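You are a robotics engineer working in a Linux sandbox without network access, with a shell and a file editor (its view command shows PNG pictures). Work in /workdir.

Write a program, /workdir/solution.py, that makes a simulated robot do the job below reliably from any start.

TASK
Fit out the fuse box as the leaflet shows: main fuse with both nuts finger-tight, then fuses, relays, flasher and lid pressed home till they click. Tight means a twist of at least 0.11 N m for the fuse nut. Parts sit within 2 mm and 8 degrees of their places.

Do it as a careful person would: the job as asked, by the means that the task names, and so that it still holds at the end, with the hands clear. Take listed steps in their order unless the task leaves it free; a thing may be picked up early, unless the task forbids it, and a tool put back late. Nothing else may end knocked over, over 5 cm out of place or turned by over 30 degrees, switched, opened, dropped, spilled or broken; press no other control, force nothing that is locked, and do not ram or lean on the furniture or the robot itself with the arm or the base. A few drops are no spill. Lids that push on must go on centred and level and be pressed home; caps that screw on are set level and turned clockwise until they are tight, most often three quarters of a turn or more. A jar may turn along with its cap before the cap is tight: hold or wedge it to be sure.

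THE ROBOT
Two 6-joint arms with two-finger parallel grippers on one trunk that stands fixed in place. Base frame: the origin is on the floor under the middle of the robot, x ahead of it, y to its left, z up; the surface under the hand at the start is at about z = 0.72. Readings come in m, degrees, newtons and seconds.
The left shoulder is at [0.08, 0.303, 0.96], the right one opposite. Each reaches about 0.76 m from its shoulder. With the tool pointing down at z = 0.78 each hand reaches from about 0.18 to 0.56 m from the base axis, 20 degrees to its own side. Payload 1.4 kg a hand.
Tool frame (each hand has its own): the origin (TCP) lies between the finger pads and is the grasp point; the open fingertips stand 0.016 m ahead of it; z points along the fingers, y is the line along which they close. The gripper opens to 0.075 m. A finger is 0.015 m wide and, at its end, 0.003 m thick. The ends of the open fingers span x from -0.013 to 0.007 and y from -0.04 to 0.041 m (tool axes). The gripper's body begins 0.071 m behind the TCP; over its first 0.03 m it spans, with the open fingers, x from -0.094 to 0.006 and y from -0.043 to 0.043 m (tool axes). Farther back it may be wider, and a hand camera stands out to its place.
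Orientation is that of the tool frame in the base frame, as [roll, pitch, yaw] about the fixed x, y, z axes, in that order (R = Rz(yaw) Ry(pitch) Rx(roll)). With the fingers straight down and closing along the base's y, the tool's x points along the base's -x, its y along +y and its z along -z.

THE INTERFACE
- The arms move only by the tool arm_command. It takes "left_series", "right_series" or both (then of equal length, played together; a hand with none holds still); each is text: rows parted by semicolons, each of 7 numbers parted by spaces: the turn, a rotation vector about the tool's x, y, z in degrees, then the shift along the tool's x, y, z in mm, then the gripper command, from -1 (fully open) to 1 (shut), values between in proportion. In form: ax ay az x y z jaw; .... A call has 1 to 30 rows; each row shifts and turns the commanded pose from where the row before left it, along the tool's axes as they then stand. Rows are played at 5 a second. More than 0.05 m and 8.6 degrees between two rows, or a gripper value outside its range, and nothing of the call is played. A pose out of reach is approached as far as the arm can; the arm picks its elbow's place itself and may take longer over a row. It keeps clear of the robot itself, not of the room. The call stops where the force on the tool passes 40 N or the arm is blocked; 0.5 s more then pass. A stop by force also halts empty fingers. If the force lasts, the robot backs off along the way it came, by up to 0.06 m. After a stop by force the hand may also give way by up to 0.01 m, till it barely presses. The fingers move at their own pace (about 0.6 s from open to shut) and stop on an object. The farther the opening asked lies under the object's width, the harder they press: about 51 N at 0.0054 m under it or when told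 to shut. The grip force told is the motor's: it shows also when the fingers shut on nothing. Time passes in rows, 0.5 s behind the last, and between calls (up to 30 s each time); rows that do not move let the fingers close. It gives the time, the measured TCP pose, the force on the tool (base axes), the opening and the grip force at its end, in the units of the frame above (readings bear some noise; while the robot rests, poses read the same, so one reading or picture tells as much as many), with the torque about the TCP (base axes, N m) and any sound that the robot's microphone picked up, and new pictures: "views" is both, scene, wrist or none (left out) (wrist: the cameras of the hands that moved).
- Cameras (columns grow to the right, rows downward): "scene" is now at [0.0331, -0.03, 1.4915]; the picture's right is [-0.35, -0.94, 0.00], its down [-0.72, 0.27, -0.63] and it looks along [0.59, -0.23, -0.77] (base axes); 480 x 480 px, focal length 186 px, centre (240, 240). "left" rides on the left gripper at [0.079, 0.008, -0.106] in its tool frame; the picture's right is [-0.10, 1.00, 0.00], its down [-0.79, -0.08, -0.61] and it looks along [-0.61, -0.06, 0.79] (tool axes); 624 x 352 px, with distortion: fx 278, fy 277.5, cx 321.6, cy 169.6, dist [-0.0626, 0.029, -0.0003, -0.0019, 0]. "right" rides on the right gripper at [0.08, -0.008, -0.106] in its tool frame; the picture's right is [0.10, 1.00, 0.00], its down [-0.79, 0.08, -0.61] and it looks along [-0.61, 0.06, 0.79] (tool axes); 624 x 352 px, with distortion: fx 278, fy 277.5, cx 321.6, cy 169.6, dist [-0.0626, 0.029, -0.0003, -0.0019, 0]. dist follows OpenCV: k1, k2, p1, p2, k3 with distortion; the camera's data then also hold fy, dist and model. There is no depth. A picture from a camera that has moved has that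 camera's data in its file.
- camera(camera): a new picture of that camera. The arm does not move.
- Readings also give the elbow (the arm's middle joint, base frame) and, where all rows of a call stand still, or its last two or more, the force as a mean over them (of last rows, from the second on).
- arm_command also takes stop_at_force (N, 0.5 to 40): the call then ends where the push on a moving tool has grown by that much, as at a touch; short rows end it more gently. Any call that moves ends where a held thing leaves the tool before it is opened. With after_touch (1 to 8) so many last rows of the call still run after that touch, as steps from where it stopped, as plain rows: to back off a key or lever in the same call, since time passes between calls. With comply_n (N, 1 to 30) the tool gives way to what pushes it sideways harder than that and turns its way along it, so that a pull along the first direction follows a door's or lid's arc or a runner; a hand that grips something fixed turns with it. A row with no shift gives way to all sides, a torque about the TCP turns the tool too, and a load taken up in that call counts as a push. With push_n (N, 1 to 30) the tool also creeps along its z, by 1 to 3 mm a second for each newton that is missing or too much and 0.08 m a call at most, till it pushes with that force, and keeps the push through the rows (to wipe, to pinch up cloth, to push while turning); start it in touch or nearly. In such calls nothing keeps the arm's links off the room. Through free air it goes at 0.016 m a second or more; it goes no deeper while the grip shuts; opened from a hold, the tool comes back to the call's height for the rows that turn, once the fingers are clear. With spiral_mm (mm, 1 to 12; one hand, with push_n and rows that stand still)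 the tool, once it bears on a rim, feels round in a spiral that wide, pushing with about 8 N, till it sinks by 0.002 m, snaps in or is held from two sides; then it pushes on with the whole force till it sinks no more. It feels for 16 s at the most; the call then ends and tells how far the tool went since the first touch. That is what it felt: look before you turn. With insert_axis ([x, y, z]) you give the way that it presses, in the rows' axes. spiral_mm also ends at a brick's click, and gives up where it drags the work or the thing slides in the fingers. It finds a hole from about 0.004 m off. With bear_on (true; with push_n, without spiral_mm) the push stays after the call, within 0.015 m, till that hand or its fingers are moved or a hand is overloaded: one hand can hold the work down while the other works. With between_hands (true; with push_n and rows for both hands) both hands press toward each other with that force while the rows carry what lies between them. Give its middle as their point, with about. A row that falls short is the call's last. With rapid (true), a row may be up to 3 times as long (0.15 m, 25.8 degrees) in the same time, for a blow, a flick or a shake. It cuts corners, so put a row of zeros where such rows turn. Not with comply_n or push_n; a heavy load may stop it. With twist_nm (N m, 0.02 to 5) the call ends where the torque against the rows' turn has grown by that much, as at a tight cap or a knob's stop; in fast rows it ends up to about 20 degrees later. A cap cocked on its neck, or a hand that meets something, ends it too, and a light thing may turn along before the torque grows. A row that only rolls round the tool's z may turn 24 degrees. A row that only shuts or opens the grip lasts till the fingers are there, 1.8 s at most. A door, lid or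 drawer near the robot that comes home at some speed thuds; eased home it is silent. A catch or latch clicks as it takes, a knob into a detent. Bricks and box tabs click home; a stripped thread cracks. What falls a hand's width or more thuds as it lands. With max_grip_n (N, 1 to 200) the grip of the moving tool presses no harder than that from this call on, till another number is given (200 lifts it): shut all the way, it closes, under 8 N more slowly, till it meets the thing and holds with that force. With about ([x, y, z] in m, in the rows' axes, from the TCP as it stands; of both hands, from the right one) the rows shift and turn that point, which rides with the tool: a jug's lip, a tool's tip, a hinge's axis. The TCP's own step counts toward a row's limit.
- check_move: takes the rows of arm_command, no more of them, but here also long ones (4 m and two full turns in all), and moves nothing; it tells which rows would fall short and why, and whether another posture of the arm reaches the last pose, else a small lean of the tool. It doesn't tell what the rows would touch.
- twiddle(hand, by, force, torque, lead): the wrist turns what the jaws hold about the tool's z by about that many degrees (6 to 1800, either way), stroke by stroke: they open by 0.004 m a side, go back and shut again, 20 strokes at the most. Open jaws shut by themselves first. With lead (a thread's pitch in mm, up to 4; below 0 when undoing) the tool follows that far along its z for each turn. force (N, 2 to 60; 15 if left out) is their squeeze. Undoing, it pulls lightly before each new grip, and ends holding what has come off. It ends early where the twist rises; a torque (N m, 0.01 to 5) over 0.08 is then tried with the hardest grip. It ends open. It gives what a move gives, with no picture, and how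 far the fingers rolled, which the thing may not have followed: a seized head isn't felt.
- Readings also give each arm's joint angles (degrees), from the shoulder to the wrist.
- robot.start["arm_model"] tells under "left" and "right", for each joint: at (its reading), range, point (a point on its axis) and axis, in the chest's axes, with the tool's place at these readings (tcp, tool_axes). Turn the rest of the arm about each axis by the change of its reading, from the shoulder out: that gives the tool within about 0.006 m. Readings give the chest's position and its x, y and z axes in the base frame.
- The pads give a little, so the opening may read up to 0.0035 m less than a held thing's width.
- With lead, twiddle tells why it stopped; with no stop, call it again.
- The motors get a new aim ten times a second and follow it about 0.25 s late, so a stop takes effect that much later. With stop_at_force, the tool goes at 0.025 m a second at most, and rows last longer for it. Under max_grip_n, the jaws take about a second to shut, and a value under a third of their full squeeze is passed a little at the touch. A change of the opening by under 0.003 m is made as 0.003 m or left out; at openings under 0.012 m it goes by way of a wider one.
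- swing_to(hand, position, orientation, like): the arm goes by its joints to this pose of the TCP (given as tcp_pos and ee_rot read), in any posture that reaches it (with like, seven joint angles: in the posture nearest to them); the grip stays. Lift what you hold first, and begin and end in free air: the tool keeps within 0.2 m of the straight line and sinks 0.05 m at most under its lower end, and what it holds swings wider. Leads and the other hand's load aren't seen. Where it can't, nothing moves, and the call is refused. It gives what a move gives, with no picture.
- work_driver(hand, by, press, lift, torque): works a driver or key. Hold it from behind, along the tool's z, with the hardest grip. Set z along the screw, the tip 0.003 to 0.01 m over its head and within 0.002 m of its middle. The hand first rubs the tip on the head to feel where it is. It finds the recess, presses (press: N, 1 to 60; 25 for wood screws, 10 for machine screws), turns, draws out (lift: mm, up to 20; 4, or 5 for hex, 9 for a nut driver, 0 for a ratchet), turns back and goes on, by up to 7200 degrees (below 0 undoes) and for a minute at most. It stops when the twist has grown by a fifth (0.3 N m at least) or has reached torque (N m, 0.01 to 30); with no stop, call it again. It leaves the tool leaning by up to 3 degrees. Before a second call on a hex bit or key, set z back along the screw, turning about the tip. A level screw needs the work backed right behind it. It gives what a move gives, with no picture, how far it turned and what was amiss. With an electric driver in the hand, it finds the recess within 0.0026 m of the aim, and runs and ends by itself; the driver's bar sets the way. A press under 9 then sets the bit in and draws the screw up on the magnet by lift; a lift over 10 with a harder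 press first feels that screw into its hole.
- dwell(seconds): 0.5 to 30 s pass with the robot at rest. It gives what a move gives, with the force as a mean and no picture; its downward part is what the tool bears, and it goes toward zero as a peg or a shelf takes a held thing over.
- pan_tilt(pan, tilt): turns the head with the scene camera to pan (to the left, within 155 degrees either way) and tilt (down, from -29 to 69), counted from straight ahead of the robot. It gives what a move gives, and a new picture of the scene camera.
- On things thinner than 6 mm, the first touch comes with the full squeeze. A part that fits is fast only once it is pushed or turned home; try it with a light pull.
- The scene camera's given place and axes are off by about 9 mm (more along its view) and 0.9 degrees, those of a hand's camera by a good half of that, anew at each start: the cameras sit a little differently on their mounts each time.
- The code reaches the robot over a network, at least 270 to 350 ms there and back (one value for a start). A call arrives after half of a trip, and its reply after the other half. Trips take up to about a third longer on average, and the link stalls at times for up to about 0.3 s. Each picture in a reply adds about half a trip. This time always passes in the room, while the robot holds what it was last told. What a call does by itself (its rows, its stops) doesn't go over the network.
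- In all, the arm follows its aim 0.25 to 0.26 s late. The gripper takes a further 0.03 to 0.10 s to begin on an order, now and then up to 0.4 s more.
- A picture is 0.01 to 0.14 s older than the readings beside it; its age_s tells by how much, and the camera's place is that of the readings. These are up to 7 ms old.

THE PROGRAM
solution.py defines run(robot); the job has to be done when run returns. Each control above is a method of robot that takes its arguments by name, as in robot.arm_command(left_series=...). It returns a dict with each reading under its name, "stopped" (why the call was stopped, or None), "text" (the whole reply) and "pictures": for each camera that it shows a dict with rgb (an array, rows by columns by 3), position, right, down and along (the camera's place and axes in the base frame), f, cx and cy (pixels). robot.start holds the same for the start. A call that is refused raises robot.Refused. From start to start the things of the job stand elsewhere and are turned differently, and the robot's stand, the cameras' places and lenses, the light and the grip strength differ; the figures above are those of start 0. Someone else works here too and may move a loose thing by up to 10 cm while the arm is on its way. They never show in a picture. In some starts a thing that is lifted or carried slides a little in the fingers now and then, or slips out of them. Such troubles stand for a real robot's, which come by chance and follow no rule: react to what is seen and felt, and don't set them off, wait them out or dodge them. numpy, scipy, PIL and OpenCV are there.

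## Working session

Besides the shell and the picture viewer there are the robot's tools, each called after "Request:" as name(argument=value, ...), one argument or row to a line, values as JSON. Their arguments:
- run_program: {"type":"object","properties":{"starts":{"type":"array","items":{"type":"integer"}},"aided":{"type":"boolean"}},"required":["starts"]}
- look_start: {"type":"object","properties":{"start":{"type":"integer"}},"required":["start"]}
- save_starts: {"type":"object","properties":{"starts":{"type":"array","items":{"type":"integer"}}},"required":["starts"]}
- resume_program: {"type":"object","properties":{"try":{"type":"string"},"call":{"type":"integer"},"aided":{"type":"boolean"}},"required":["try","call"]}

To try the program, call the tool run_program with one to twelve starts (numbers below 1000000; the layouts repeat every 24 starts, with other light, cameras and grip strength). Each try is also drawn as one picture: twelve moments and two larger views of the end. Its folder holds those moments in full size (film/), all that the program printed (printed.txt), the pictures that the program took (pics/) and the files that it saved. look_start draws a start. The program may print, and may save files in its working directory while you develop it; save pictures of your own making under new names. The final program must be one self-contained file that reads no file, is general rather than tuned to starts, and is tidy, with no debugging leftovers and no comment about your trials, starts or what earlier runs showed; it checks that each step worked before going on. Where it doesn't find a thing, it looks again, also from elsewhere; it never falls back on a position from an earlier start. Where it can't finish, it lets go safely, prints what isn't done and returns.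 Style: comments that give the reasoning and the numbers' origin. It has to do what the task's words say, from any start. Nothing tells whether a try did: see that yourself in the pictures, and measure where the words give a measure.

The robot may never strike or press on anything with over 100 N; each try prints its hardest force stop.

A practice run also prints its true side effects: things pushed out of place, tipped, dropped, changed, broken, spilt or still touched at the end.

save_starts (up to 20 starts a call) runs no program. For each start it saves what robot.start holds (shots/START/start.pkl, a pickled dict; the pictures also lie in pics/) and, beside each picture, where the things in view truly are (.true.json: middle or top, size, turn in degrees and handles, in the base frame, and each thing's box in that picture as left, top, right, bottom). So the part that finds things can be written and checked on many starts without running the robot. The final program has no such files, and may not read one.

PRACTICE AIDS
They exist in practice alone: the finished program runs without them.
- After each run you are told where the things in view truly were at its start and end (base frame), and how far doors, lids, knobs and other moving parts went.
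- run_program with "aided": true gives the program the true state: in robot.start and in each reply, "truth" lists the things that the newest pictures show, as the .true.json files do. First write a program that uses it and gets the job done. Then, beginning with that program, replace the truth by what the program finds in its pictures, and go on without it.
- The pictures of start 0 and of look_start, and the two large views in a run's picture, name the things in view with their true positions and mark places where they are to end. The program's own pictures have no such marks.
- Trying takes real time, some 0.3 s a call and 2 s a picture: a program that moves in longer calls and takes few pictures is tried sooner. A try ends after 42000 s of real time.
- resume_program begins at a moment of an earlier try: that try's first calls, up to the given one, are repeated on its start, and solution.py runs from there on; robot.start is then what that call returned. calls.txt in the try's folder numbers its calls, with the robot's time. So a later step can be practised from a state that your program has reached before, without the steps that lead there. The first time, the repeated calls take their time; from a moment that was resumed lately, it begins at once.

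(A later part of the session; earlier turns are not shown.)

View /workdir/pics/layouts.png

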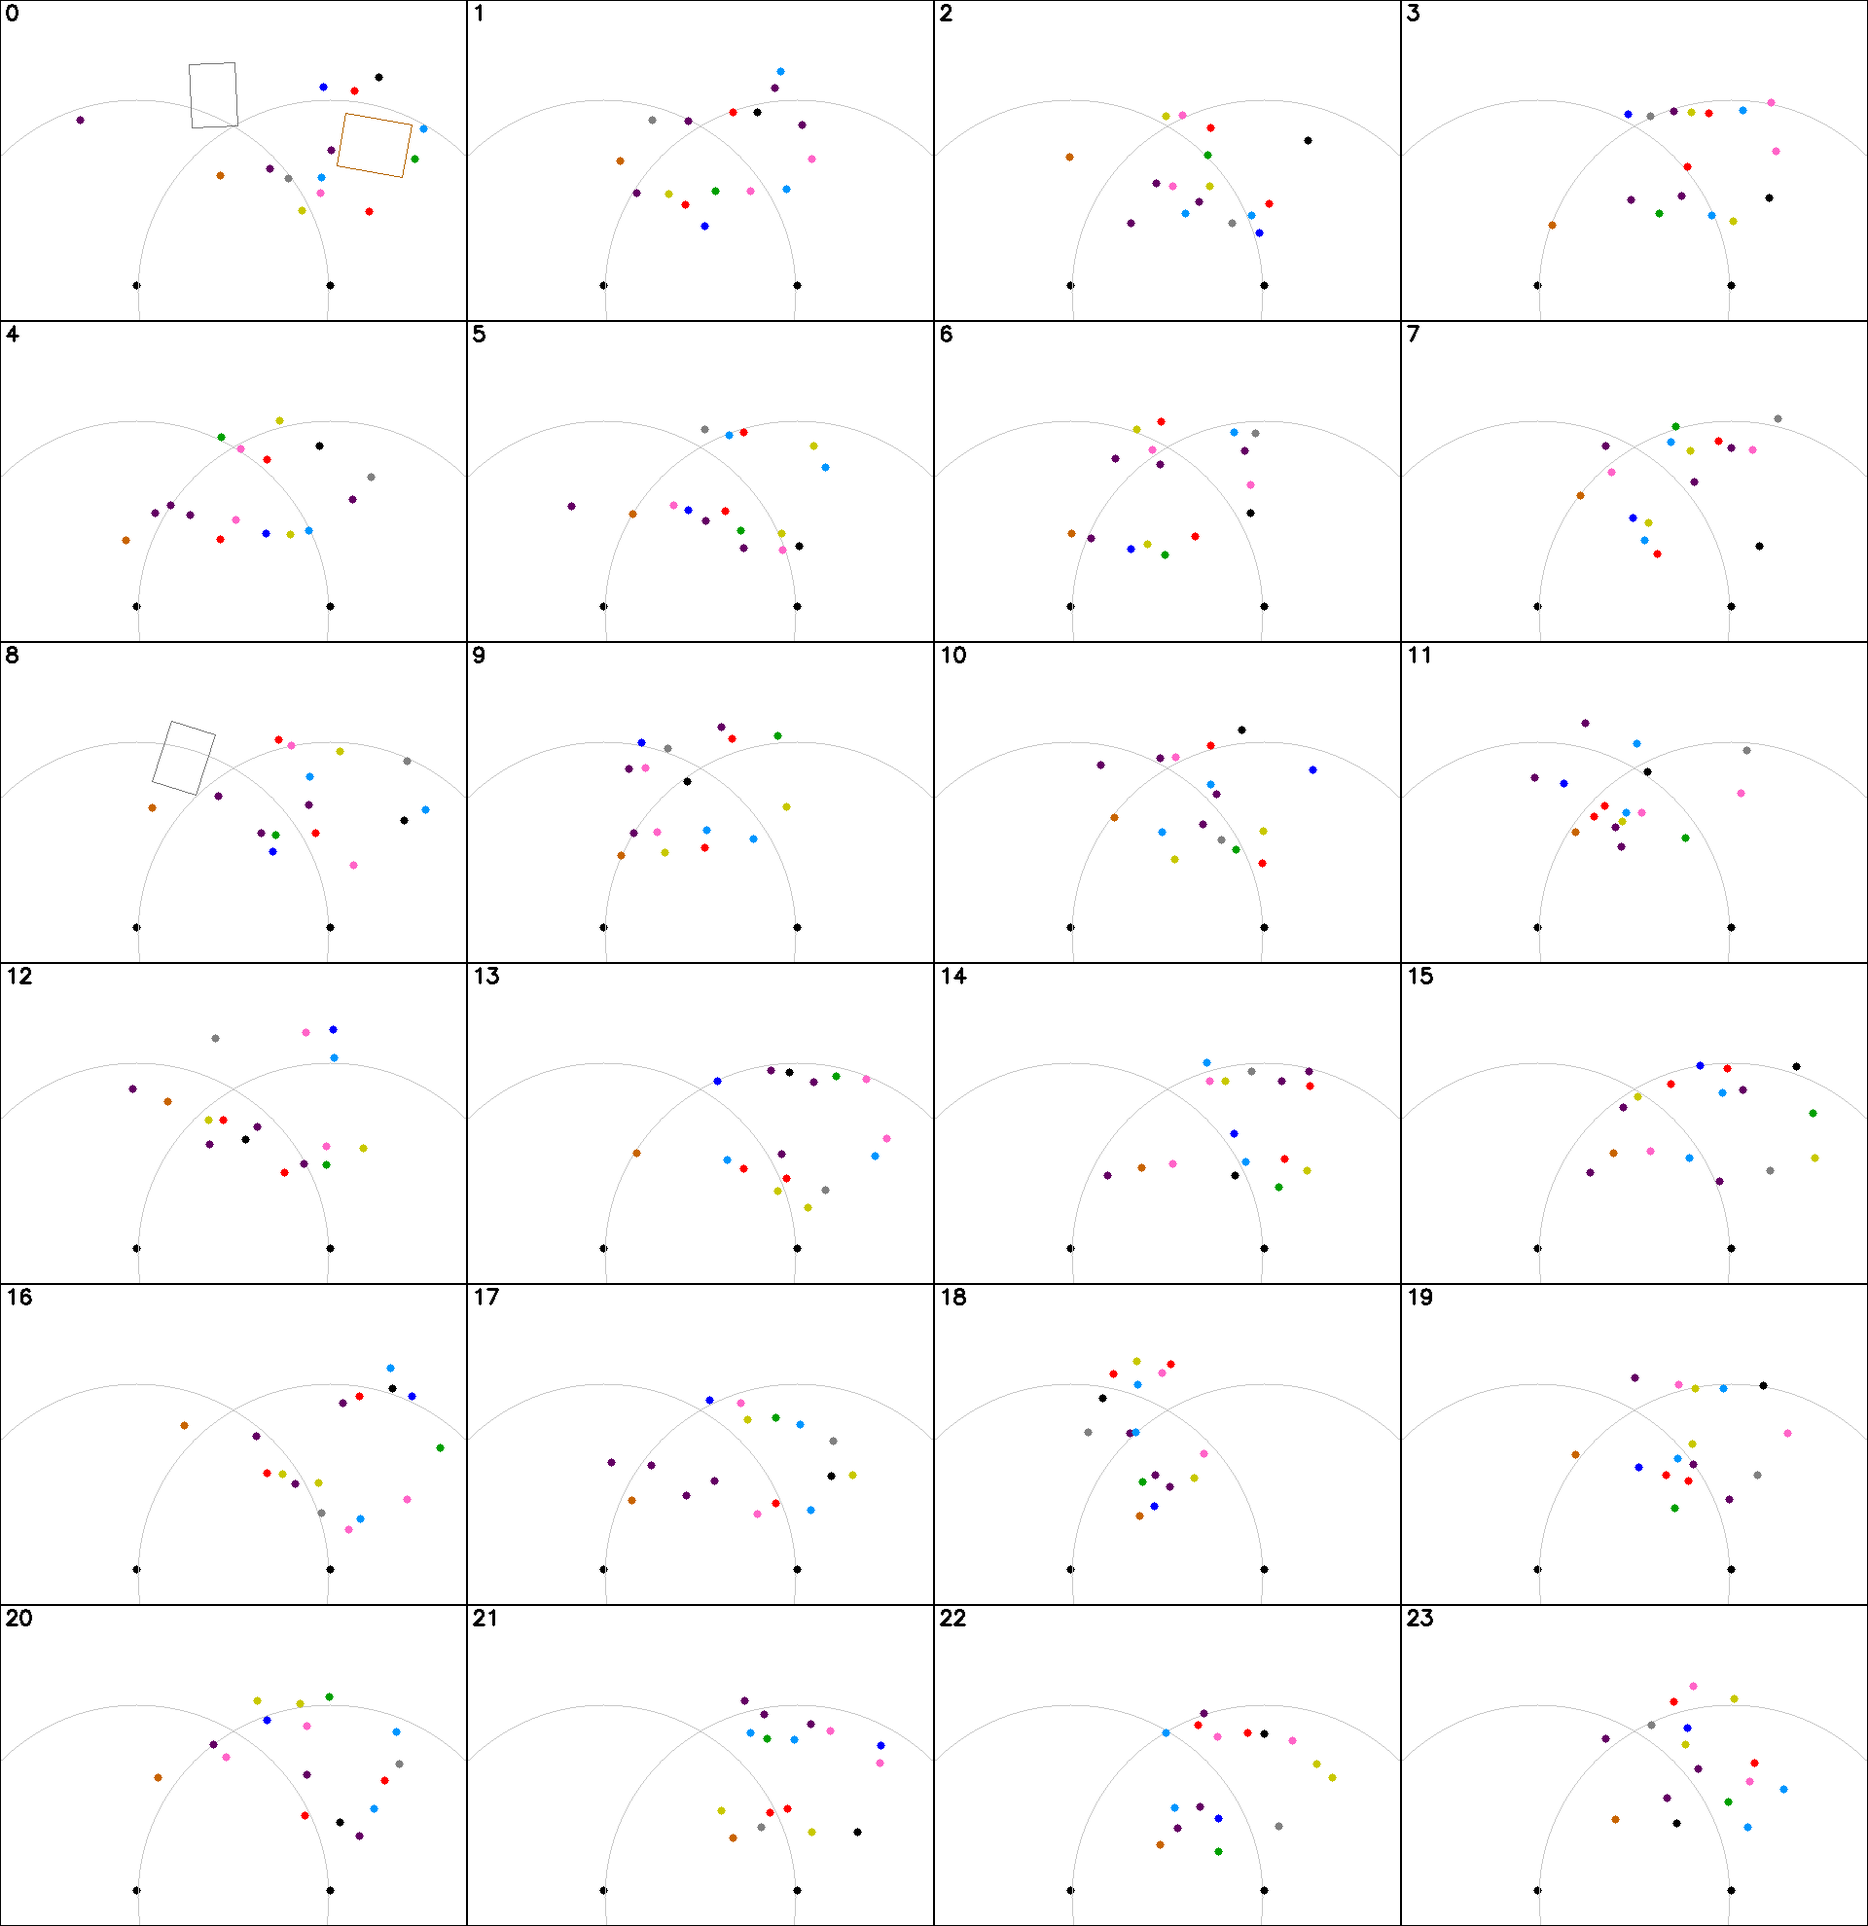

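View /workdir/pics/scenes0.png

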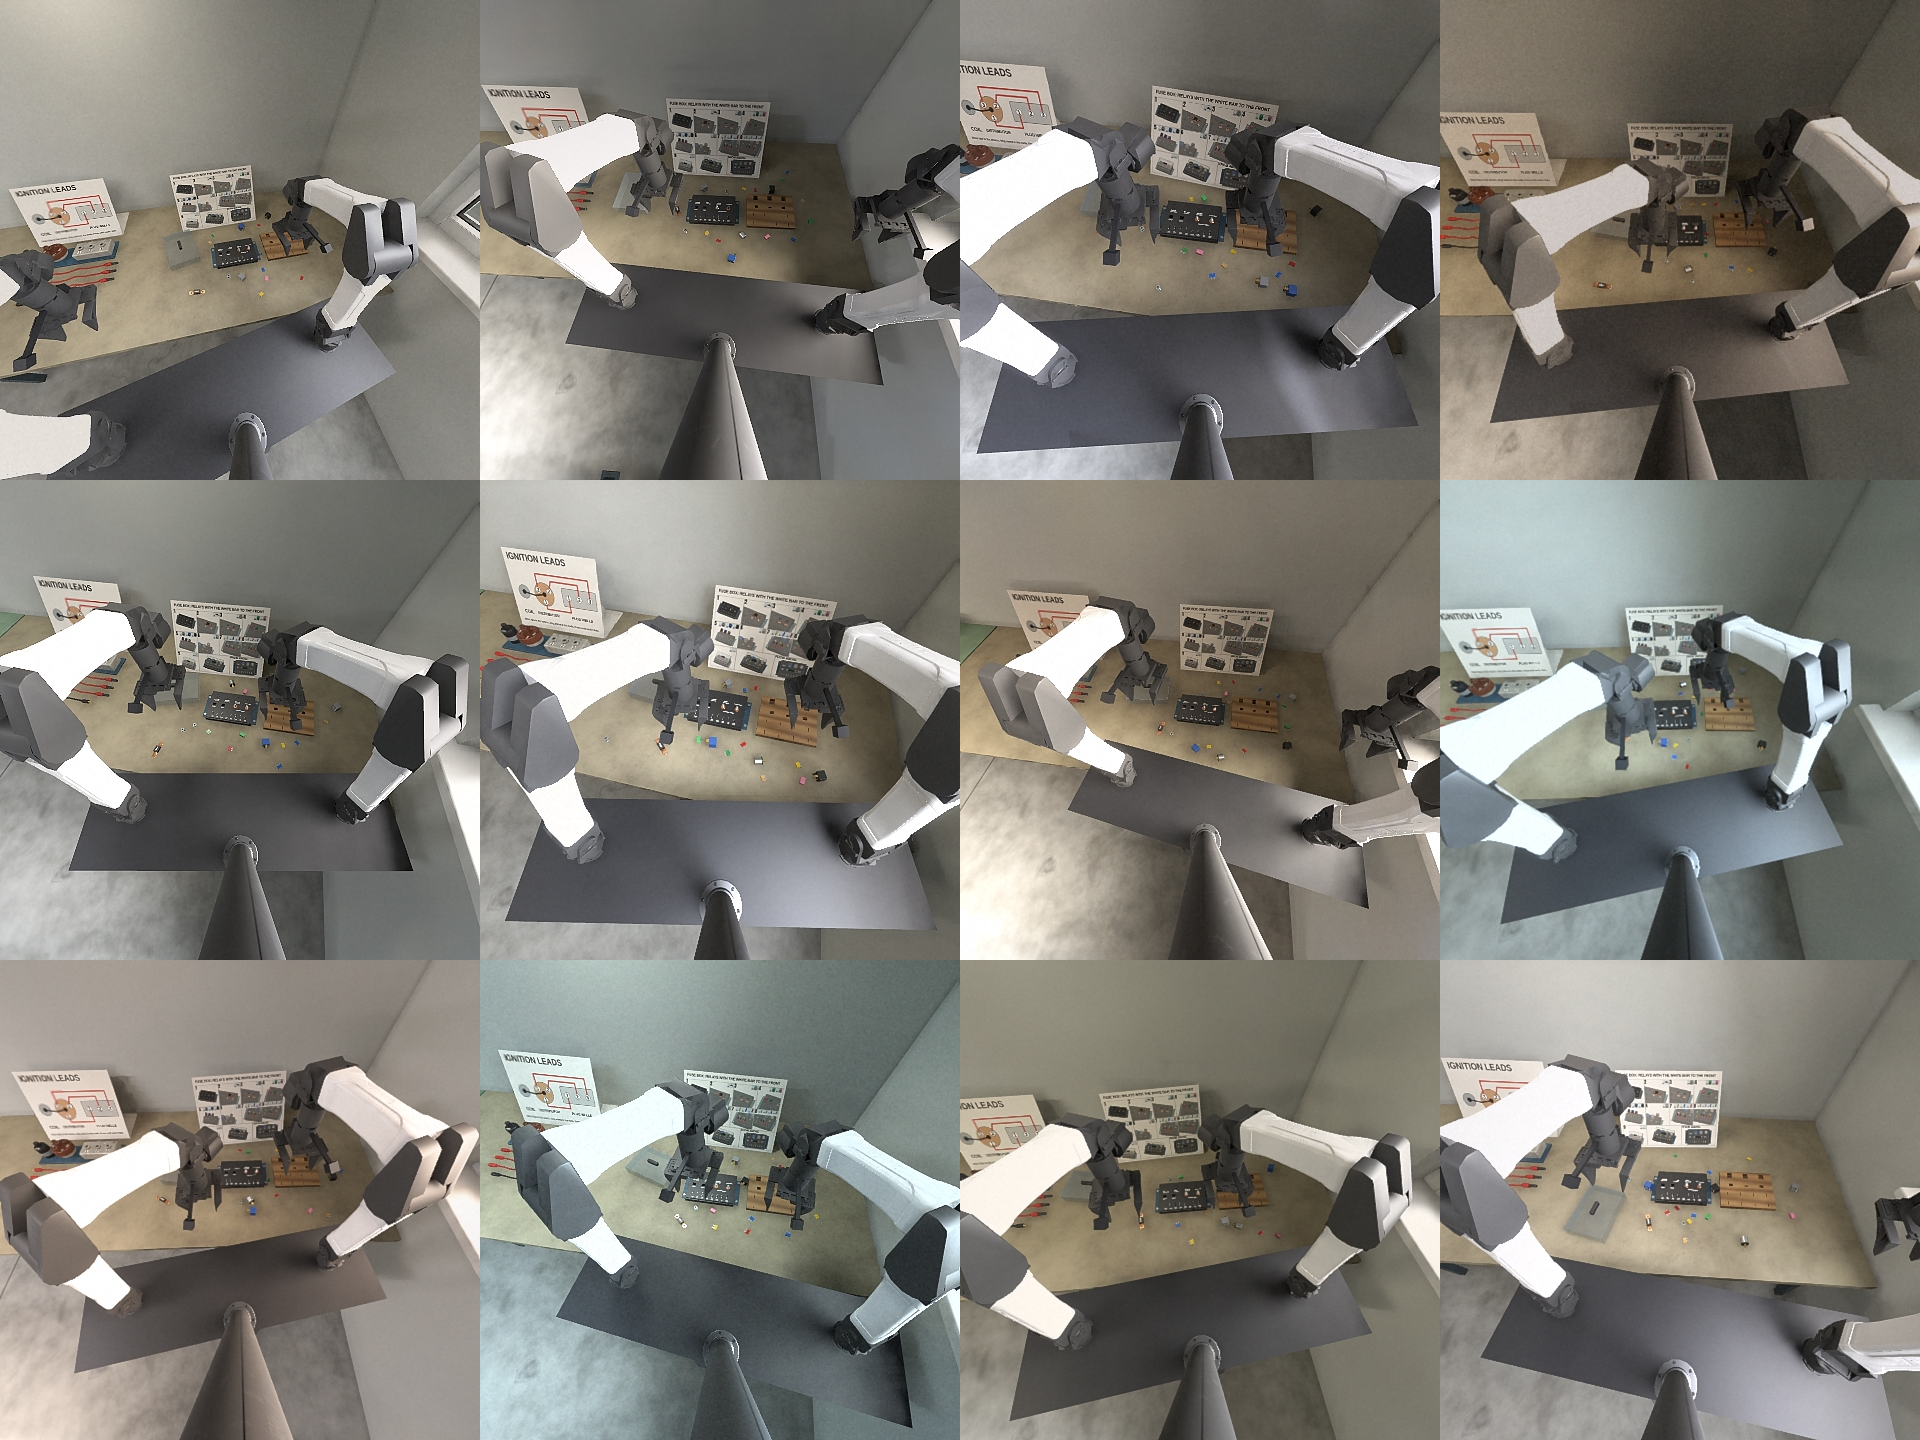

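```bash
cd /workdir; python3 - <<'E'
import json,collections
al={}
for s in range(24):
    th={}
    for c in ('scene','left','right'):
        for t in json.load(open(f'shots/{s}/pics/000_{c}.true.json'))['things']:
            th[(t['name'],tuple(t['centre']))]=t
            al.setdefault(t['name'],[]).append(t)
    print(s,{k.replace(' amp fuse','').replace(' relay','').replace(' fuse',''):v for k,v in collections.Counter(k[0] for k in th).items()})
for n,l in al.items():
    print(n,set(tuple(t['size']) for t in l),collections.Counter(t['tilt'] for t in l),set(k for t in l for k in t))
E
```

```text
0 {'main': 1, 'ten': 2, 'fifteen': 2, 'twenty': 1, 'horn': 1, 'fan': 1, 'pump': 1, 'flasher unit': 1, 'cartridge': 1, 'fuse nut': 2, 'fuse box lid': 1, 'fuse block': 1, 'short lead boot': 1}
1 {'main': 1, 'ten': 2, 'fifteen': 2, 'thirty': 1, 'five': 1, 'twenty': 1, 'horn': 1, 'fan': 1, 'pump': 1, 'flasher unit': 1, 'cartridge': 2, 'fuse nut': 2}
2 {'main': 1, 'ten': 2, 'fifteen': 2, 'twenty': 2, 'thirty': 1, 'five': 1, 'horn': 1, 'fan': 1, 'pump': 1, 'flasher unit': 1, 'cartridge': 2, 'fuse nut': 1}
3 {'main': 1, 'ten': 2, 'fifteen': 2, 'twenty': 2, 'thirty': 1, 'five': 1, 'horn': 1, 'fan': 1, 'pump': 1, 'flasher unit': 1, 'cartridge': 2, 'fuse nut': 1}
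4 {'main': 1, 'ten': 2, 'twenty': 2, 'thirty': 1, 'fifteen': 1, 'five': 1, 'horn': 1, 'fan': 1, 'pump': 1, 'flasher unit': 1, 'cartridge': 2, 'fuse nut': 2}
5 {'main': 1, 'ten': 2, 'fifteen': 2, 'twenty': 2, 'thirty': 1, 'five': 1, 'horn': 1, 'fan': 1, 'pump': 1, 'flasher unit': 1, 'cartridge': 2, 'fuse nut': 1}
6 {'main': 1, 'ten': 2, 'fifteen': 1, 'twenty': 2, 'thirty': 1, 'five': 1, 'horn': 1, 'fan': 1, 'pump': 1, 'flasher unit': 1, 'cartridge': 2, 'fuse nut': 2}
7 {'main': 1, 'ten': 2, 'fifteen': 2, 'twenty': 2, 'thirty': 1, 'five': 1, 'horn': 1, 'fan': 1, 'pump': 1, 'flasher unit': 1, 'cartridge': 2, 'fuse nut': 1}
8 {'main': 1, 'ten': 2, 'fifteen': 2, 'twenty': 1, 'thirty': 1, 'horn': 1, 'fan': 1, 'pump': 1, 'flasher unit': 1, 'cartridge': 2, 'fuse nut': 2, 'fuse box lid': 1}
9 {'main': 1, 'ten': 2, 'fifteen': 2, 'twenty': 2, 'thirty': 1, 'five': 1, 'horn': 1, 'fan': 1, 'pump': 1, 'flasher unit': 1, 'cartridge': 2, 'fuse nut': 1}
10 {'main': 1, 'ten': 2, 'fifteen': 2, 'twenty': 2, 'thirty': 1, 'five': 1, 'horn': 1, 'fan': 1, 'pump': 1, 'flasher unit': 1, 'cartridge': 1, 'fuse nut': 2}
11 {'main': 1, 'ten': 2, 'fifteen': 2, 'thirty': 1, 'five': 1, 'twenty': 1, 'horn': 1, 'fan': 1, 'pump': 1, 'flasher unit': 1, 'cartridge': 2, 'fuse nut': 2}
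12 {'main': 1, 'ten': 2, 'fifteen': 1, 'twenty': 2, 'thirty': 1, 'five': 1, 'horn': 1, 'fan': 1, 'pump': 1, 'flasher unit': 1, 'cartridge': 2, 'fuse nut': 2}
13 {'main': 1, 'ten': 2, 'fifteen': 2, 'twenty': 2, 'thirty': 1, 'five': 1, 'horn': 1, 'fan': 1, 'pump': 1, 'flasher unit': 1, 'cartridge': 2, 'fuse nut': 1}
14 {'main': 1, 'ten': 2, 'fifteen': 2, 'twenty': 2, 'thirty': 1, 'five': 1, 'horn': 1, 'fan': 1, 'pump': 1, 'flasher unit': 1, 'cartridge': 2, 'fuse nut': 1}
15 {'main': 1, 'ten': 2, 'fifteen': 2, 'twenty': 2, 'thirty': 1, 'five': 1, 'horn': 1, 'fan': 1, 'pump': 1, 'flasher unit': 1, 'cartridge': 1, 'fuse nut': 2}
16 {'main': 1, 'ten': 2, 'fifteen': 2, 'twenty': 2, 'thirty': 1, 'five': 1, 'horn': 1, 'fan': 1, 'pump': 1, 'flasher unit': 1, 'cartridge': 2, 'fuse nut': 1}
17 {'main': 1, 'ten': 1, 'fifteen': 2, 'twenty': 2, 'thirty': 1, 'five': 1, 'horn': 1, 'fan': 1, 'pump': 1, 'flasher unit': 1, 'cartridge': 2, 'fuse nut': 2}
18 {'main': 1, 'ten': 2, 'fifteen': 2, 'twenty': 2, 'thirty': 1, 'five': 1, 'horn': 1, 'fan': 1, 'pump': 1, 'flasher unit': 1, 'cartridge': 2, 'fuse nut': 1}
19 {'main': 1, 'ten': 2, 'fifteen': 2, 'twenty': 2, 'thirty': 1, 'five': 1, 'horn': 1, 'fan': 1, 'pump': 1, 'flasher unit': 1, 'cartridge': 2, 'fuse nut': 1}
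20 {'main': 1, 'ten': 2, 'fifteen': 2, 'twenty': 2, 'thirty': 1, 'five': 1, 'horn': 1, 'fan': 1, 'pump': 1, 'flasher unit': 1, 'cartridge': 2, 'fuse nut': 1}
21 {'main': 1, 'ten': 2, 'fifteen': 2, 'twenty': 2, 'thirty': 1, 'five': 1, 'horn': 1, 'fan': 1, 'pump': 1, 'flasher unit': 1, 'cartridge': 2, 'fuse nut': 1}
22 {'main': 1, 'ten': 2, 'fifteen': 2, 'twenty': 2, 'thirty': 1, 'five': 1, 'horn': 1, 'fan': 1, 'pump': 1, 'flasher unit': 1, 'cartridge': 2, 'fuse nut': 1}
23 {'main': 1, 'ten': 2, 'fifteen': 2, 'twenty': 2, 'thirty': 1, 'five': 1, 'horn': 1, 'fan': 1, 'pump': 1, 'flasher unit': 1, 'cartridge': 2, 'fuse nut': 1}
main fuse {(0.068, 0.018, 0.012)} Counter({0: 72}) {'size', 'yaw', 'foot_top_z', 'name', 'centre', 'box', 'tilt'}
ten amp fuse {(0.005, 0.019, 0.019)} Counter({90: 138, 0: 3}) {'size', 'yaw', 'foot_top_z', 'name', 'centre', 'box', 'tilt'}
fifteen amp fuse {(0.005, 0.019, 0.019)} Counter({90: 132, 101: 3}) {'size', 'yaw', 'foot_top_z', 'name', 'centre', 'box', 'tilt'}
twenty amp fuse {(0.005, 0.019, 0.019)} Counter({90: 129, 102: 3}) {'size', 'yaw', 'foot_top_z', 'name', 'centre', 'box', 'tilt'}
horn relay {(0.028, 0.028, 0.036)} Counter({90: 66, 92: 3, 88: 3}) {'size', 'yaw', 'foot_top_z', 'name', 'centre', 'box', 'tilt'}
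fan relay {(0.028, 0.028, 0.036)} Counter({90: 66, 93: 3, 99: 3}) {'size', 'yaw', 'foot_top_z', 'name', 'centre', 'box', 'tilt'}
pump relay {(0.028, 0.028, 0.036)} Counter({90: 72}) {'size', 'yaw', 'foot_top_z', 'name', 'centre', 'box', 'tilt'}
flasher unit {(0.028, 0.028, 0.037)} Counter({91: 72}) {'size', 'yaw', 'foot_top_z', 'name', 'centre', 'box', 'tilt'}
cartridge fuse {(0.014, 0.012, 0.022)} Counter({90: 132, 98: 3}) {'size', 'yaw', 'foot_top_z', 'name', 'centre', 'box', 'tilt'}
fuse nut {(0.015, 0.013, 0.01)} Counter({0: 102}) {'size', 'yaw', 'foot_top_z', 'name', 'centre', 'box', 'tilt'}
fuse box lid {(0.197, 0.142, 0.059)} Counter({0: 6}) {'size', 'yaw', 'foot_top_z', 'name', 'centre', 'box', 'tilt'}
fuse block {(0.208, 0.168, 0.016)} Counter({0: 3}) {'size', 'yaw', 'foot_top_z', 'name', 'centre', 'box', 'tilt'}
short lead boot {(0.017, 0.017, 0.049)} Counter({90: 3}) {'size', 'yaw', 'foot_top_z', 'name', 'centre', 'box', 'tilt'}
thirty amp fuse {(0.005, 0.019, 0.019)} Counter({90: 60, 105: 3, 66: 3, 64: 3}) {'size', 'yaw', 'foot_top_z', 'name', 'centre', 'box', 'tilt'}
five amp fuse {(0.005, 0.019, 0.019)} Counter({90: 66}) {'size', 'yaw', 'foot_top_z', 'name', 'centre', 'box', 'tilt'}
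```

```bash
cd /workdir; cat > solution.py <<'E'
import numpy as np, os, sys, pickle, json
from scipy.spatial.transform import Rotation as Rot
def pose(r,s): return np.array(r[s+'_tcp_pos']), Rot.from_euler('xyz',r[s+'_ee_rot'],degrees=True).as_matrix()
DOWN=np.diag([-1.,1,-1])
def Rz(a): return Rot.from_euler('z',a,degrees=True).as_matrix()
def Ry(a): return Rot.from_euler('y',a,degrees=True).as_matrix()
def run(robot):
    print(os.getcwd(), os.listdir('.'), os.path.exists('/workdir/tools'), sys.version, os.cpu_count())
    print([k for k in dir(robot) if not k.startswith('_')])
    r=robot.start
    print(json.dumps(r.get('truth'))[:6000])
    cmd={s:pose(r,s) for s in('left','right')}
    def go(s,p,R,jaw=-1,views='wrist'):
        p0,R0=cmd[s]; p=np.array(p,float)
        rv=Rot.from_matrix(R0.T@R).as_rotvec()
        n=int(max(1,np.ceil(np.linalg.norm(p-p0)/.03),np.ceil(np.degrees(np.linalg.norm(rv))/7)))
        rows=[]
        for i in range(n):
            Ri=R0@Rot.from_rotvec(rv*i/n).as_matrix()
            rows.append(list(np.degrees(rv/n))+list(Ri.T@(p-p0)/n*1000)+[jaw])
        rows+= [[0]*6+[jaw]]*2
        out=robot.arm_command(**{s+'_series':';'.join(' '.join('%.3f'%v for v in w) for w in rows)},views=views)
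        cmd[s]=(p,R)
        q,Q=pose(out,s)
        print(s,p,'err',np.round((q-p)*1000,1),np.round(np.degrees(Rot.from_matrix(Q@R.T).as_rotvec()),2),out[s+'_joint angles'],out[s+'_contact_force'],out['stopped'])
        return out
    o=go('right',(0.50,-0.19,0.85),Ry(15)@DOWN); print(o['text']); print(o.keys())
    go('right',(0.56,-0.19,0.80),Ry(25)@DOWN)
    go('right',(0.50,-0.44,0.85),Ry(15)@DOWN)
    go('right',(0.48,-0.44,0.78),Ry(0)@DOWN)
    go('right',(0.50,-0.19,0.88),Ry(0)@DOWN)
    go('right',(0.62,-0.17,0.95),Ry(-35)@DOWN)
    go('right',(0.68,-0.17,0.92),Ry(-40)@DOWN)
    go('right',(0.70,-0.17,0.86),Ry(-40)@DOWN)
    go('right',(0.5,-0.19,0.88),Ry(0)@DOWN,jaw=1)
    go('right',(0.54,-0.19,0.79),Ry(0)@DOWN,jaw=1,views='both')
E
```

```text
(no output)
```

Request:
run_program(
  starts=[0],
  aided=true,
)

```text
start 0: the program ran to its end; ended at 24 s after 10 calls; force stops 0; side effects: none; picture: runs/004_start0/film.png
truly, at the start (base frame, m): main fuse middle [0.423, 0.041, 0.726], turned 75.0 degrees; ten amp fuse middle [0.687, -0.377, 0.722], turned -41.0 degrees; fifteen amp fuse middle [0.418, -0.273, 0.722], turned -97.0 degrees; ten amp fuse middle [0.31, -0.424, 0.722], turned 39.0 degrees; fifteen amp fuse middle [0.568, -0.593, 0.722], turned 131.0 degrees; twenty amp fuse middle [0.314, -0.215, 0.722], turned -153.0 degrees; horn relay middle [0.728, -0.453, 0.734], turned 116.0 degrees; fan relay middle [0.699, -0.281, 0.734], turned -164.0 degrees; pump relay middle [0.415, -0.172, 0.734], turned -63.0 degrees; flasher unit middle [0.475, -0.566, 0.734], turned -99.0 degrees; cartridge fuse middle [0.368, -0.27, 0.726], turned 63.0 degrees; fuse nut middle [0.445, -0.114, 0.725], turned -123.0 degrees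; fuse nut middle [0.503, -0.306, 0.725], turned -139.0 degrees; fuse box lid middle [0.673, 0.062, 0.749], turned -178.0 degrees; fuse block middle [0.517, -0.439, 0.728], turned -100.0 degrees; short lead boot middle [0.596, 0.477, 0.728], turned 170.0 degrees
truly, at the end (base frame, m): main fuse middle [0.423, 0.041, 0.726], turned 75.0 degrees; ten amp fuse middle [0.687, -0.377, 0.722], turned -41.0 degrees; fifteen amp fuse middle [0.418, -0.273, 0.722], turned -97.0 degrees; twenty amp fuse middle [0.669, -0.528, 0.722], turned -92.0 degrees; thirty amp fuse middle [0.712, -0.109, 0.722], turned -74.0 degrees; fifteen amp fuse middle [0.568, -0.593, 0.722], turned 131.0 degrees; five amp fuse middle [0.674, -0.088, 0.722], turned 121.0 degrees; horn relay middle [0.728, -0.453, 0.734], turned 116.0 degrees; fan relay middle [0.699, -0.281, 0.734], turned -164.0 degrees; pump relay middle [0.415, -0.172, 0.734], turned -63.0 degrees; cartridge fuse middle [0.676, -0.598, 0.726], turned 82.0 degrees; fuse nut middle [0.445, -0.114, 0.725], turned -123.0 degrees; fuse nut middle [0.503, -0.306, 0.725], turned -139.0 degrees; fuse box lid middle [0.673, 0.062, 0.749], turned -178.0 degrees; fuse block middle [0.517, -0.439, 0.728], turned -100.0 degrees; short lead boot middle [0.596, 0.477, 0.728], turned 170.0 degrees
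8.7, 0.0, 102.3, 71.0, 90.9, -7.8]
left_elbow: [0.1191, 0.3089, 1.2212]
right_tcp_pos: [0.4666, -0.2296, 0.8759]
right_ee_rot: [-179.6, -9.2, -178.9]
right_contact_force: [-4.3, -0.4, -0.7]
right_moment: [-0.03, -0.07, 0.02]
right_opening: 0.0749
right_gripper_force: 0.0
right_joint angles: [8.7, 57.1, 0.0, 46.0, 86.0, 89.2, 7.5]
right_elbow: [0.299, -0.2629, 1.103]
right hand out of reach, approached as far as the arm can: row 8 (row 8: joint 4 at its end (1 is at the shoulder); short by 0.029 m and 2.0 degrees)
right joints allow a turn about the tool's z of: [110.0, -130.0]
chest position: [-0.0001, -0.0001, 0.9599]
chest axes: [[1.0, 0.0, 0.0], [0.0, 1.0, 0.0], [0.0, 0.0, 1.0]]
head pan, tilt: [-20.7, 50.6]
dict_keys(['stopped', 'text', 'time', 'left_tcp_pos', 'left_ee_rot', 'left_contact_force', 'left_moment', 'left_opening', 'left_gripper_force', 'left_joint angles', 'left_elbow', 'right_tcp_pos', 'right_ee_rot', 'right_contact_force', 'right_moment', 'right_opening', 'right_gripper_force', 'right_joint angles', 'right_elbow', 'right hand out of reach, approached as far as the arm can', "right joints allow a turn about the tool's z of", 'chest position', 'chest axes', 'head pan, tilt', 'truth', 'pictures'])
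right [ 0.56 -0.19  0.8 ] err [-93.6 -39.8  75.9] [ -0.23 -15.7    1.21] [8.7, 57.1, 0.0, 46.0, 86.1, 89.2, 7.5] [-4.2, 0.1, -1.4] None
right [ 0.5  -0.44  0.85] err [-111.6  -32.    43.1] [  1.73 -10.91  -0.8 ] [-24.8, 37.3, 0.0, 75.7, 71.5, 90.1, -24.2] [1.6, 0.2, -0.4] None
right [ 0.48 -0.44  0.78] err [-95.  -33.2  41.7] [  0.55 -10.7   -0.44] [-27.4, 29.1, 0.0, 104.1, 37.4, 84.6, -26.6] [2.4, -1.3, -0.1] None
right [ 0.5  -0.19  0.88] err [-116.1  -36.4   40.6] [  0.6  -12.1    1.05] [12.3, 12.6, 0.0, 103.2, 52.2, 91.9, 11.1] [-0.4, -0.9, -2.1] None
right [ 0.62 -0.17  0.95] err [-140.1  -37.8   60.3] [  0.06 -10.    -0.14] [15.4, 4.9, 0.0, 101.3, 29.9, 100.8, 11.2] [1.0, 0.0, -0.7] None
right [ 0.68 -0.17  0.92] err [-141.3  -34.3   88.2] [  0.21 -11.9    0.22] [14.2, 12.7, 0.0, 96.9, 19.3, 100.8, 8.8] [-2.3, -0.9, -1.6] None
right [ 0.7  -0.17  0.86] err [-125.5  -35.3   99.3] [ -0.09 -12.4   -0.27] [13.1, 21.9, 0.0, 96.5, 10.0, 100.7, 8.2] [-2.4, 0.2, -0.6] None
right [ 0.5  -0.19  0.88] err [-106.2  -34.3   47.9] [ -0.62 -14.41   1.29] [13.1, 12.7, 0.0, 101.6, 51.8, 93.6, 11.4] [1.6, 1.9, -0.8] None
right [ 0.54 -0.19  0.79] err [-105.3  -36.6   68.1] [ -0.8  -12.5   -0.09] [11.2, 26.8, 0.0, 98.7, 42.4, 93.2, 11.0] [-2.9, 0.2, 0.0] None
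```

```bash
cd /workdir; ls runs/004_start0 runs/004_start0/pics; head -c 1500 runs/004_start0/printed.txt; echo; cat runs/004_start0/calls.txt | cut -c1-200 | head -5; python3 - <<'E'
import cv2,glob,numpy as np
f=sorted(glob.glob('runs/004_start0/pics/*_right.png'))
t=[cv2.imread(x) for x in f]
print(f)
cv2.imwrite('pics/a.png',np.vstack([np.hstack([t[1],t[3]]),np.hstack([t[8],t[10]])]))
E
```

```text
runs/004_start0:
calls.txt
film
film.png
pics
printed.txt
solution.py

runs/004_start0/pics:
000_left.json
000_left.png
000_right.json
000_right.png
000_scene.json
000_scene.png
001_right.json
001_right.png
002_right.json
002_right.png
003_right.json
003_right.png
005_right.json
005_right.png
006_right.json
006_right.png
008_right.json
008_right.png
009_right.json
009_right.png
010_right.json
010_right.png
012_right.json
012_right.png
013_right.json
013_right.png
013_scene.json
013_scene.png
/workdir/runs/004_start0 ['.link', 'solution.py', 'printed.txt', 'pics'] True 3.13.15 (main, Aug  5 2026, 12:25:43) [GCC 15.3.0] 2
['Refused', 'start']
[{"name": "main fuse", "centre": [0.423, 0.041, 0.726], "size": [0.068, 0.018, 0.012], "yaw": 75.0, "tilt": 0, "foot_top_z": [0.72, 0.732]}, {"name": "ten amp fuse", "centre": [0.687, -0.377, 0.722], "size": [0.005, 0.019, 0.019], "yaw": -41.0, "tilt": 90, "foot_top_z": [0.72, 0.725]}, {"name": "fifteen amp fuse", "centre": [0.418, -0.273, 0.722], "size": [0.005, 0.019, 0.019], "yaw": -97.0, "tilt": 90, "foot_top_z": [0.72, 0.725]}, {"name": "ten amp fuse", "centre": [0.31, -0.424, 0.722], "size": [0.005, 0.019, 0.019], "yaw": 39.0, "tilt": 90, "foot_top_z": [0.72, 0.725]}, {"name": "fifteen amp fuse", "centre": [0.568, -0.593, 0.722], "size": [0.005, 0.019, 0.019], "yaw": 131.0, "tilt": 90, "foot_top_z": [0.72, 0.725]}, {"name": "twenty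 amp fuse", "centre": [0.314, -0.215, 0.722], "size": [0.005, 0.019, 0.019], "yaw": -153.0, "tilt": 90, "foot_top_z": [0.72, 0.725]}, {"name": "horn relay", "centre": [0.728, -0.453, 0.734], "size": [0.028, 0.028, 0.036], "yaw": 116.0, "tilt": 90, "foot_top_z": [0.72, 0.748]}, {"name": "fan relay", "centre": [0.699, -0.281, 0.734], "size": [0.028, 0.028, 0.036], "yaw": -164.0, "tilt": 90, "foot_top_z": [0.72, 0.748]}, {"name": "pump relay", "centre": [0.415, -0.172, 0.734], "size": [0.028, 0.028, 0.036], "yaw": -63.0, "tilt": 90, "foot_top_z": [0.72, 0.748]}, {"name": "flasher unit", "centre": 
1 2.4 s arm_command
2 3.6 s arm_command
3 6.9 s arm_command
4 8.9 s arm_command
5 12.2 s arm_command
['runs/004_start0/pics/000_right.png', 'runs/004_start0/pics/001_right.png', 'runs/004_start0/pics/002_right.png', 'runs/004_start0/pics/003_right.png', 'runs/004_start0/pics/005_right.png', 'runs/004_start0/pics/006_right.png', 'runs/004_start0/pics/008_right.png', 'runs/004_start0/pics/009_right.png', 'runs/004_start0/pics/010_right.png', 'runs/004_start0/pics/012_right.png', 'runs/004_start0/pics/013_right.png']
```

View /workdir/pics/a.png

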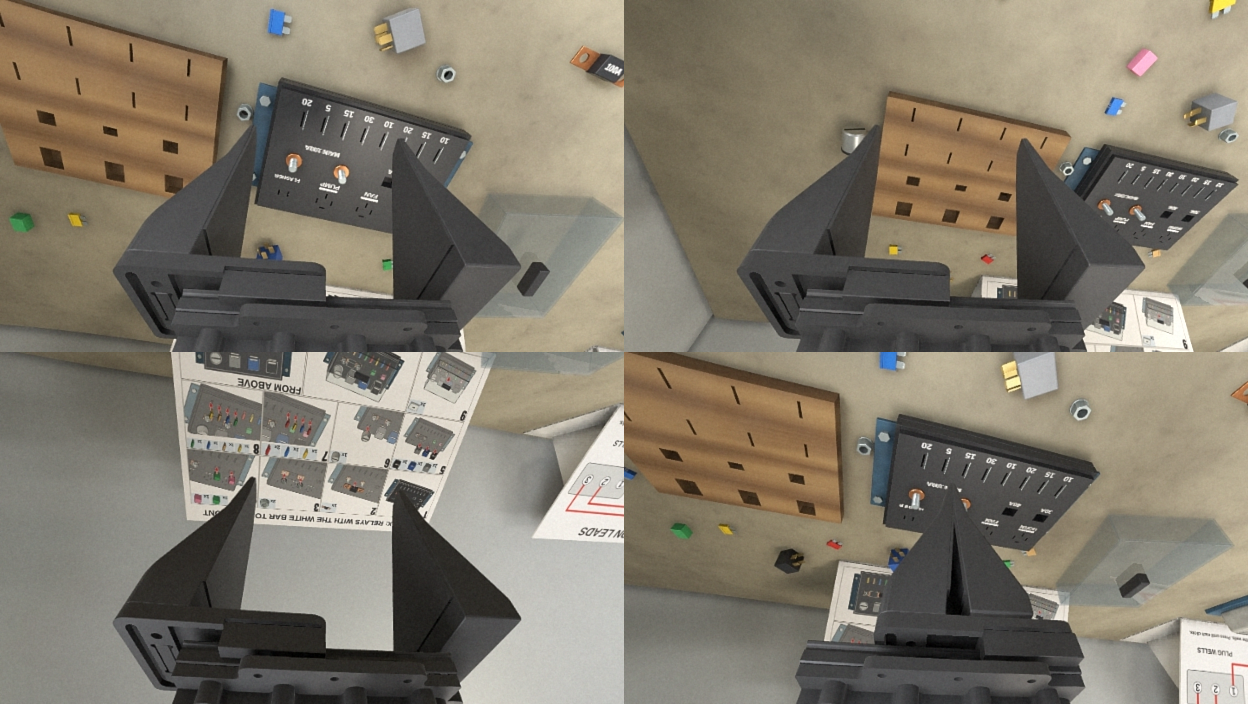

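```bash
cd /workdir; mkdir -p dev; cat > dev/kin.py <<'E'
import numpy as np
from scipy.spatial.transform import Rotation as Rot
DOWN=np.diag([-1.,1,-1])
def rot(v):
    v=np.asarray(v,float); a=np.linalg.norm(v)
    if a<1e-12: return np.eye(3)
    x,y,z=v/a; K=np.array([[0,-z,y],[z,0,-x],[-y,x,0]])
    return np.eye(3)+np.sin(a)*K+(1-np.cos(a))*K@K
def rvec(R): return Rot.from_matrix(R).as_rotvec()
def Rx(a): return rot([np.radians(a),0,0])
def Ry(a): return rot([0,np.radians(a),0])
def Rz(a): return rot([0,0,np.radians(a)])
J=[0,1,3,4,5,6]
class Kin:
    def __init__(s,start,side):
        m=start['arm_model'][side]
        s.q0=np.radians(m['at'])[J]; s.lim=np.radians(m['range'])[J]
        s.pt=np.array(m['point'])[J]+[0,0,.96]; s.ax=np.array(m['axis'])[J]; s.ax/=np.linalg.norm(s.ax,axis=1)[:,None]
        s.p0=np.array(m['tcp'])+[0,0,.96]; s.R0=Rot.from_matrix(np.array(m['tool_axes']).T).as_matrix()
    def fk(s,q,full=False):
        R=np.eye(3);t=np.zeros(3);P=[];A=[]
        for i in range(6):
            P.append(R@s.pt[i]+t);A.append(R@s.ax[i])
            Q=rot(s.ax[i]*(q[i]-s.q0[i])); t=t+R@(s.pt[i]-Q@s.pt[i]); R=R@Q
        p=R@s.p0+t
        if full: return p,R@s.R0,np.array(P),np.array(A)
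        return p,R@s.R0
    def ik(s,p,R,q=None,it=30):
        q=np.array(s.q0 if q is None else q,float)
        for _ in range(it):
            a,Q,P,A=s.fk(q,True)
            e=np.r_[p-a,.2*rvec(R@Q.T)]
            if np.linalg.norm(e)<1e-5: return q,True
            Jm=np.vstack([np.cross(A,a-P).T,.2*A.T])
            d=np.linalg.solve(Jm.T@Jm+1e-5*np.eye(6),Jm.T@e)
            q=q+d*min(1,.4/max(1e-9,abs(d).max()))
        return q,False
    def margin(s,q): return np.degrees(np.minimum(q-s.lim[:,0],s.lim[:,1]-q))
E
python3 - <<'E'
import sys;sys.path.insert(0,'dev')
from kin import *
import pickle
st=pickle.load(open('shots/0/start.pkl','rb'))
k=Kin(st,'right')
p,R=k.fk(np.radians([8.7, 57.1, 46.0, 86.0, 89.2, 7.5]));print(p,Rot.from_matrix(R).as_euler('xyz',degrees=True))
print('want [0.4666, -0.2296, 0.8759] [-179.6, -9.2, -178.9]')
for z in(.73,.78,.85):
  print('z',z,' rows: pitch (fingers lean outward +); cols: x')
  xs=np.arange(.15,.86,.05)
  print('     ',' '.join('%4.2f'%x for x in xs))
  for pit in(-60,-45,-30,-15,0,15,30,45,60,75):
    row=[]
    for x in xs:
        q,ok=k.ik(np.array([x,-.3,z]),Ry(-pit)@DOWN)
        m=k.margin(q)
        row.append('%4d'%m.min() if ok and m.min()>0 else ('  j%d'%m.argmin() if ok else '   -'))
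    print('%4d '%pit,' '.join(row))
E
```

```text
[ 0.46689907 -0.2296223   0.87600903] [-179.59797567   -9.11988711 -178.89742962]
want [0.4666, -0.2296, 0.8759] [-179.6, -9.2, -178.9]
z 0.73  rows: pitch (fingers lean outward +); cols: x
      0.15 0.20 0.25 0.30 0.35 0.40 0.45 0.50 0.55 0.60 0.65 0.70 0.75 0.80 0.85
 -60    29   18    7   j3    -    -    -    -    -    -    -    -    -    -    -
 -45    43   33   24   13   j3    -    -    -    -    -    -    -    -    -    -
 -30    34   47   41   32   21    9    -    -    -    -    -    -    -    -    -
 -15    20   32   45   51   42   33   21    -    -    -    -    -    -    -    -
   0     6   18   30   42   56   56   47   37   16    -    -    -    -    -    -
  15    j2    3   15   26   39   52   66   65   55   39    -    -    -    -    -
  30    j2   j2    0   12   23   36   48   62   68   59   46    -    -    -    -
  45    j2   j2   j3    0   11   22   34   47   61   64   56   45    -    -    -
  60    j1   j2   j3   j3   j3   j3   12   23   32   42   51   49   37    -    -
  75    j1   j2   j2   j3   j3   j3   j3   j3    3   13   24   34   37   18    -
z 0.78  rows: pitch (fingers lean outward +); cols: x
      0.15 0.20 0.25 0.30 0.35 0.40 0.45 0.50 0.55 0.60 0.65 0.70 0.75 0.80 0.85
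 -60    23   13    3   j3   j3    -    -    -    -    -    -    -    -    -    -
 -45    35   26   18    8   j3    -    -    -    -    -    -    -    -    -    -
 -30    33   39   32   24   15    3    -    -    -    -    -    -    -    -    -
 -15    21   33   46   41   34   26   15    -    -    -    -    -    -    -    -
   0    10   20   32   44   54   48   40   29    -    -    -    -    -    -    -
  15    j2    7   17   29   41   54   64   57   47   32    -    -    -    -    -
  30    j2   j2    3   14   25   37   50   64   74   65   48    -    -    -    -
  45    j1   j1   j2   j2   10   22   34   47   61   72   63   51    -    -    -
  60    j1   j1   j2   j3    0   11   23   33   41   49   57   57   45    -    -
  75    j1   j1   j2   j3   j3   j3   j3   j3   10   20   29   39   45   31    -
z 0.85  rows: pitch (fingers lean outward +); cols: x
      0.15 0.20 0.25 0.30 0.35 0.40 0.45 0.50 0.55 0.60 0.65 0.70 0.75 0.80 0.85
 -60    13    4   j3   j3   j3    -    -    -    -    -    -    -    -    -    -
 -45    20   14    7   j3   j3    -    -    -    -    -    -    -    -    -    -
 -30    28   24   19   13    5   j3    -    -    -    -    -    -    -    -    -
 -15    28   33   31   27   22   14    3    -    -    -    -    -    -    -    -
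   0    20   29   39   42   39   34   27   17    -    -    -    -    -    -    -
  15    13   18   26   36   47   54   50   44   35    -    -    -    -    -    -
  30     8    9   14   22   32   43   55   69   63   55   38    -    -    -    -
  45    j1    1    2    8   17   27   38   51   64   79   70   48    -    -    -
  60    j1   j1   j2   j2    2   13   24   36   48   61   68   65   51    -    -
  75    j1   j1   j1    -   j3    0    9   17   24   31   39   48   56   41    -
```

```bash
cd /workdir; cat > dev/x0.py <<'E'
import numpy as np, os, sys, pickle, json, time
from kin import *
def pose(r,s): return np.array(r[s+'_tcp_pos']), Rot.from_euler('xyz',r[s+'_ee_rot'],degrees=True).as_matrix()
class X:
    def __init__(s,robot):
        s.robot=robot; s.r=robot.start; s.cmd={h:pose(s.r,h) for h in('left','right')}; s.log=open('log.txt','w'); s.n=0; s.recs=[]
        s.jaw={'left':-1,'right':-1}
        s.kin={h:Kin(s.r,h) for h in('left','right')} if 'arm_model' in s.r else None
    def say(s,*a): print(*a,file=s.log,flush=True)
    def keep(s,out):
        s.r=out; s.n+=1; pickle.dump(out,open('r%03d.pkl'%s.n,'wb')); return out
    def go(s,h,p,R,jaw=None,views='wrist',step=.03,rest=2,**kw):
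        if jaw is None: jaw=s.jaw[h]
        s.jaw[h]=jaw
        p0,R0=s.cmd[h]; p=np.array(p,float)
        rv=rvec(R0.T@R)
        n=int(max(1,np.ceil(np.linalg.norm(p-p0)/step-1e-6),np.ceil(np.degrees(np.linalg.norm(rv))/7)))
        rows=[]
        for i in range(n):
            Ri=R0@rot(rv*i/n)
            rows.append(list(np.degrees(rv/n))+list(Ri.T@(p-p0)/n*1000)+[jaw])
        rows+= [[0]*6+[jaw]]*rest
        t=time.time()
        out=s.keep(s.robot.arm_command(**{h+'_series':';'.join(' '.join('%.3f'%v for v in w) for w in rows)},views=views,**kw))
        s.cmd[h]=(p,R)
        q,Q=pose(out,h)
        s.say(s.n,h,np.round(p,4),'err',np.round((q-p)*1000,1),np.round(np.degrees(rvec(Q@R.T)),2),out[h+'_joint angles'],out[h+'_contact_force'],out[h+'_opening'],out['stopped'],'%.1fs'%(time.time()-t),[k+':'+str(out[k]) for k in out if 'reach' in k])
        return out
E
cat > solution.py <<'E'
import sys; sys.path.insert(0,'/workdir/dev')
from x0 import *
def run(robot):
    x=X(robot); go=x.go
    L=lambda a:Ry(-a)@DOWN
    go('right',(0.45,-0.19,0.90),L(20))
    for i in range(3): go('right',(0.45,-0.19,0.90),L(20),views='none')
    for i in range(6): go('right',(0.45+.001*(i+1),-0.19,0.90),L(20),views='none')
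    for i in range(6): go('right',(0.456-.001*(i+1),-0.19,0.90),L(20),views='none')
    for i in range(6): go('right',(0.45,-0.19+.001*(i+1),0.90),L(20),views='none')
    for i in range(6): go('right',(0.45,-0.184-.001*(i+1),0.90),L(20),views='none')
    go('right',(0.66,-0.17,0.92),L(42))
    go('right',(0.71,-0.12,0.93),L(50))
    go('right',(0.72,-0.2,0.93),L(50))
    go('right',(0.72,-0.2,0.86),L(48))
    go('right',(0.71,-0.12,0.86),L(48))
    go('right',(0.54,-0.19,0.83),L(12))
    go('right',(0.54,-0.19,0.78),L(12))
    go('right',(0.50,-0.19,0.78),L(2))
    go('right',(0.48,-0.19,0.80),L(-8))
E
```

```text
(no output)
```

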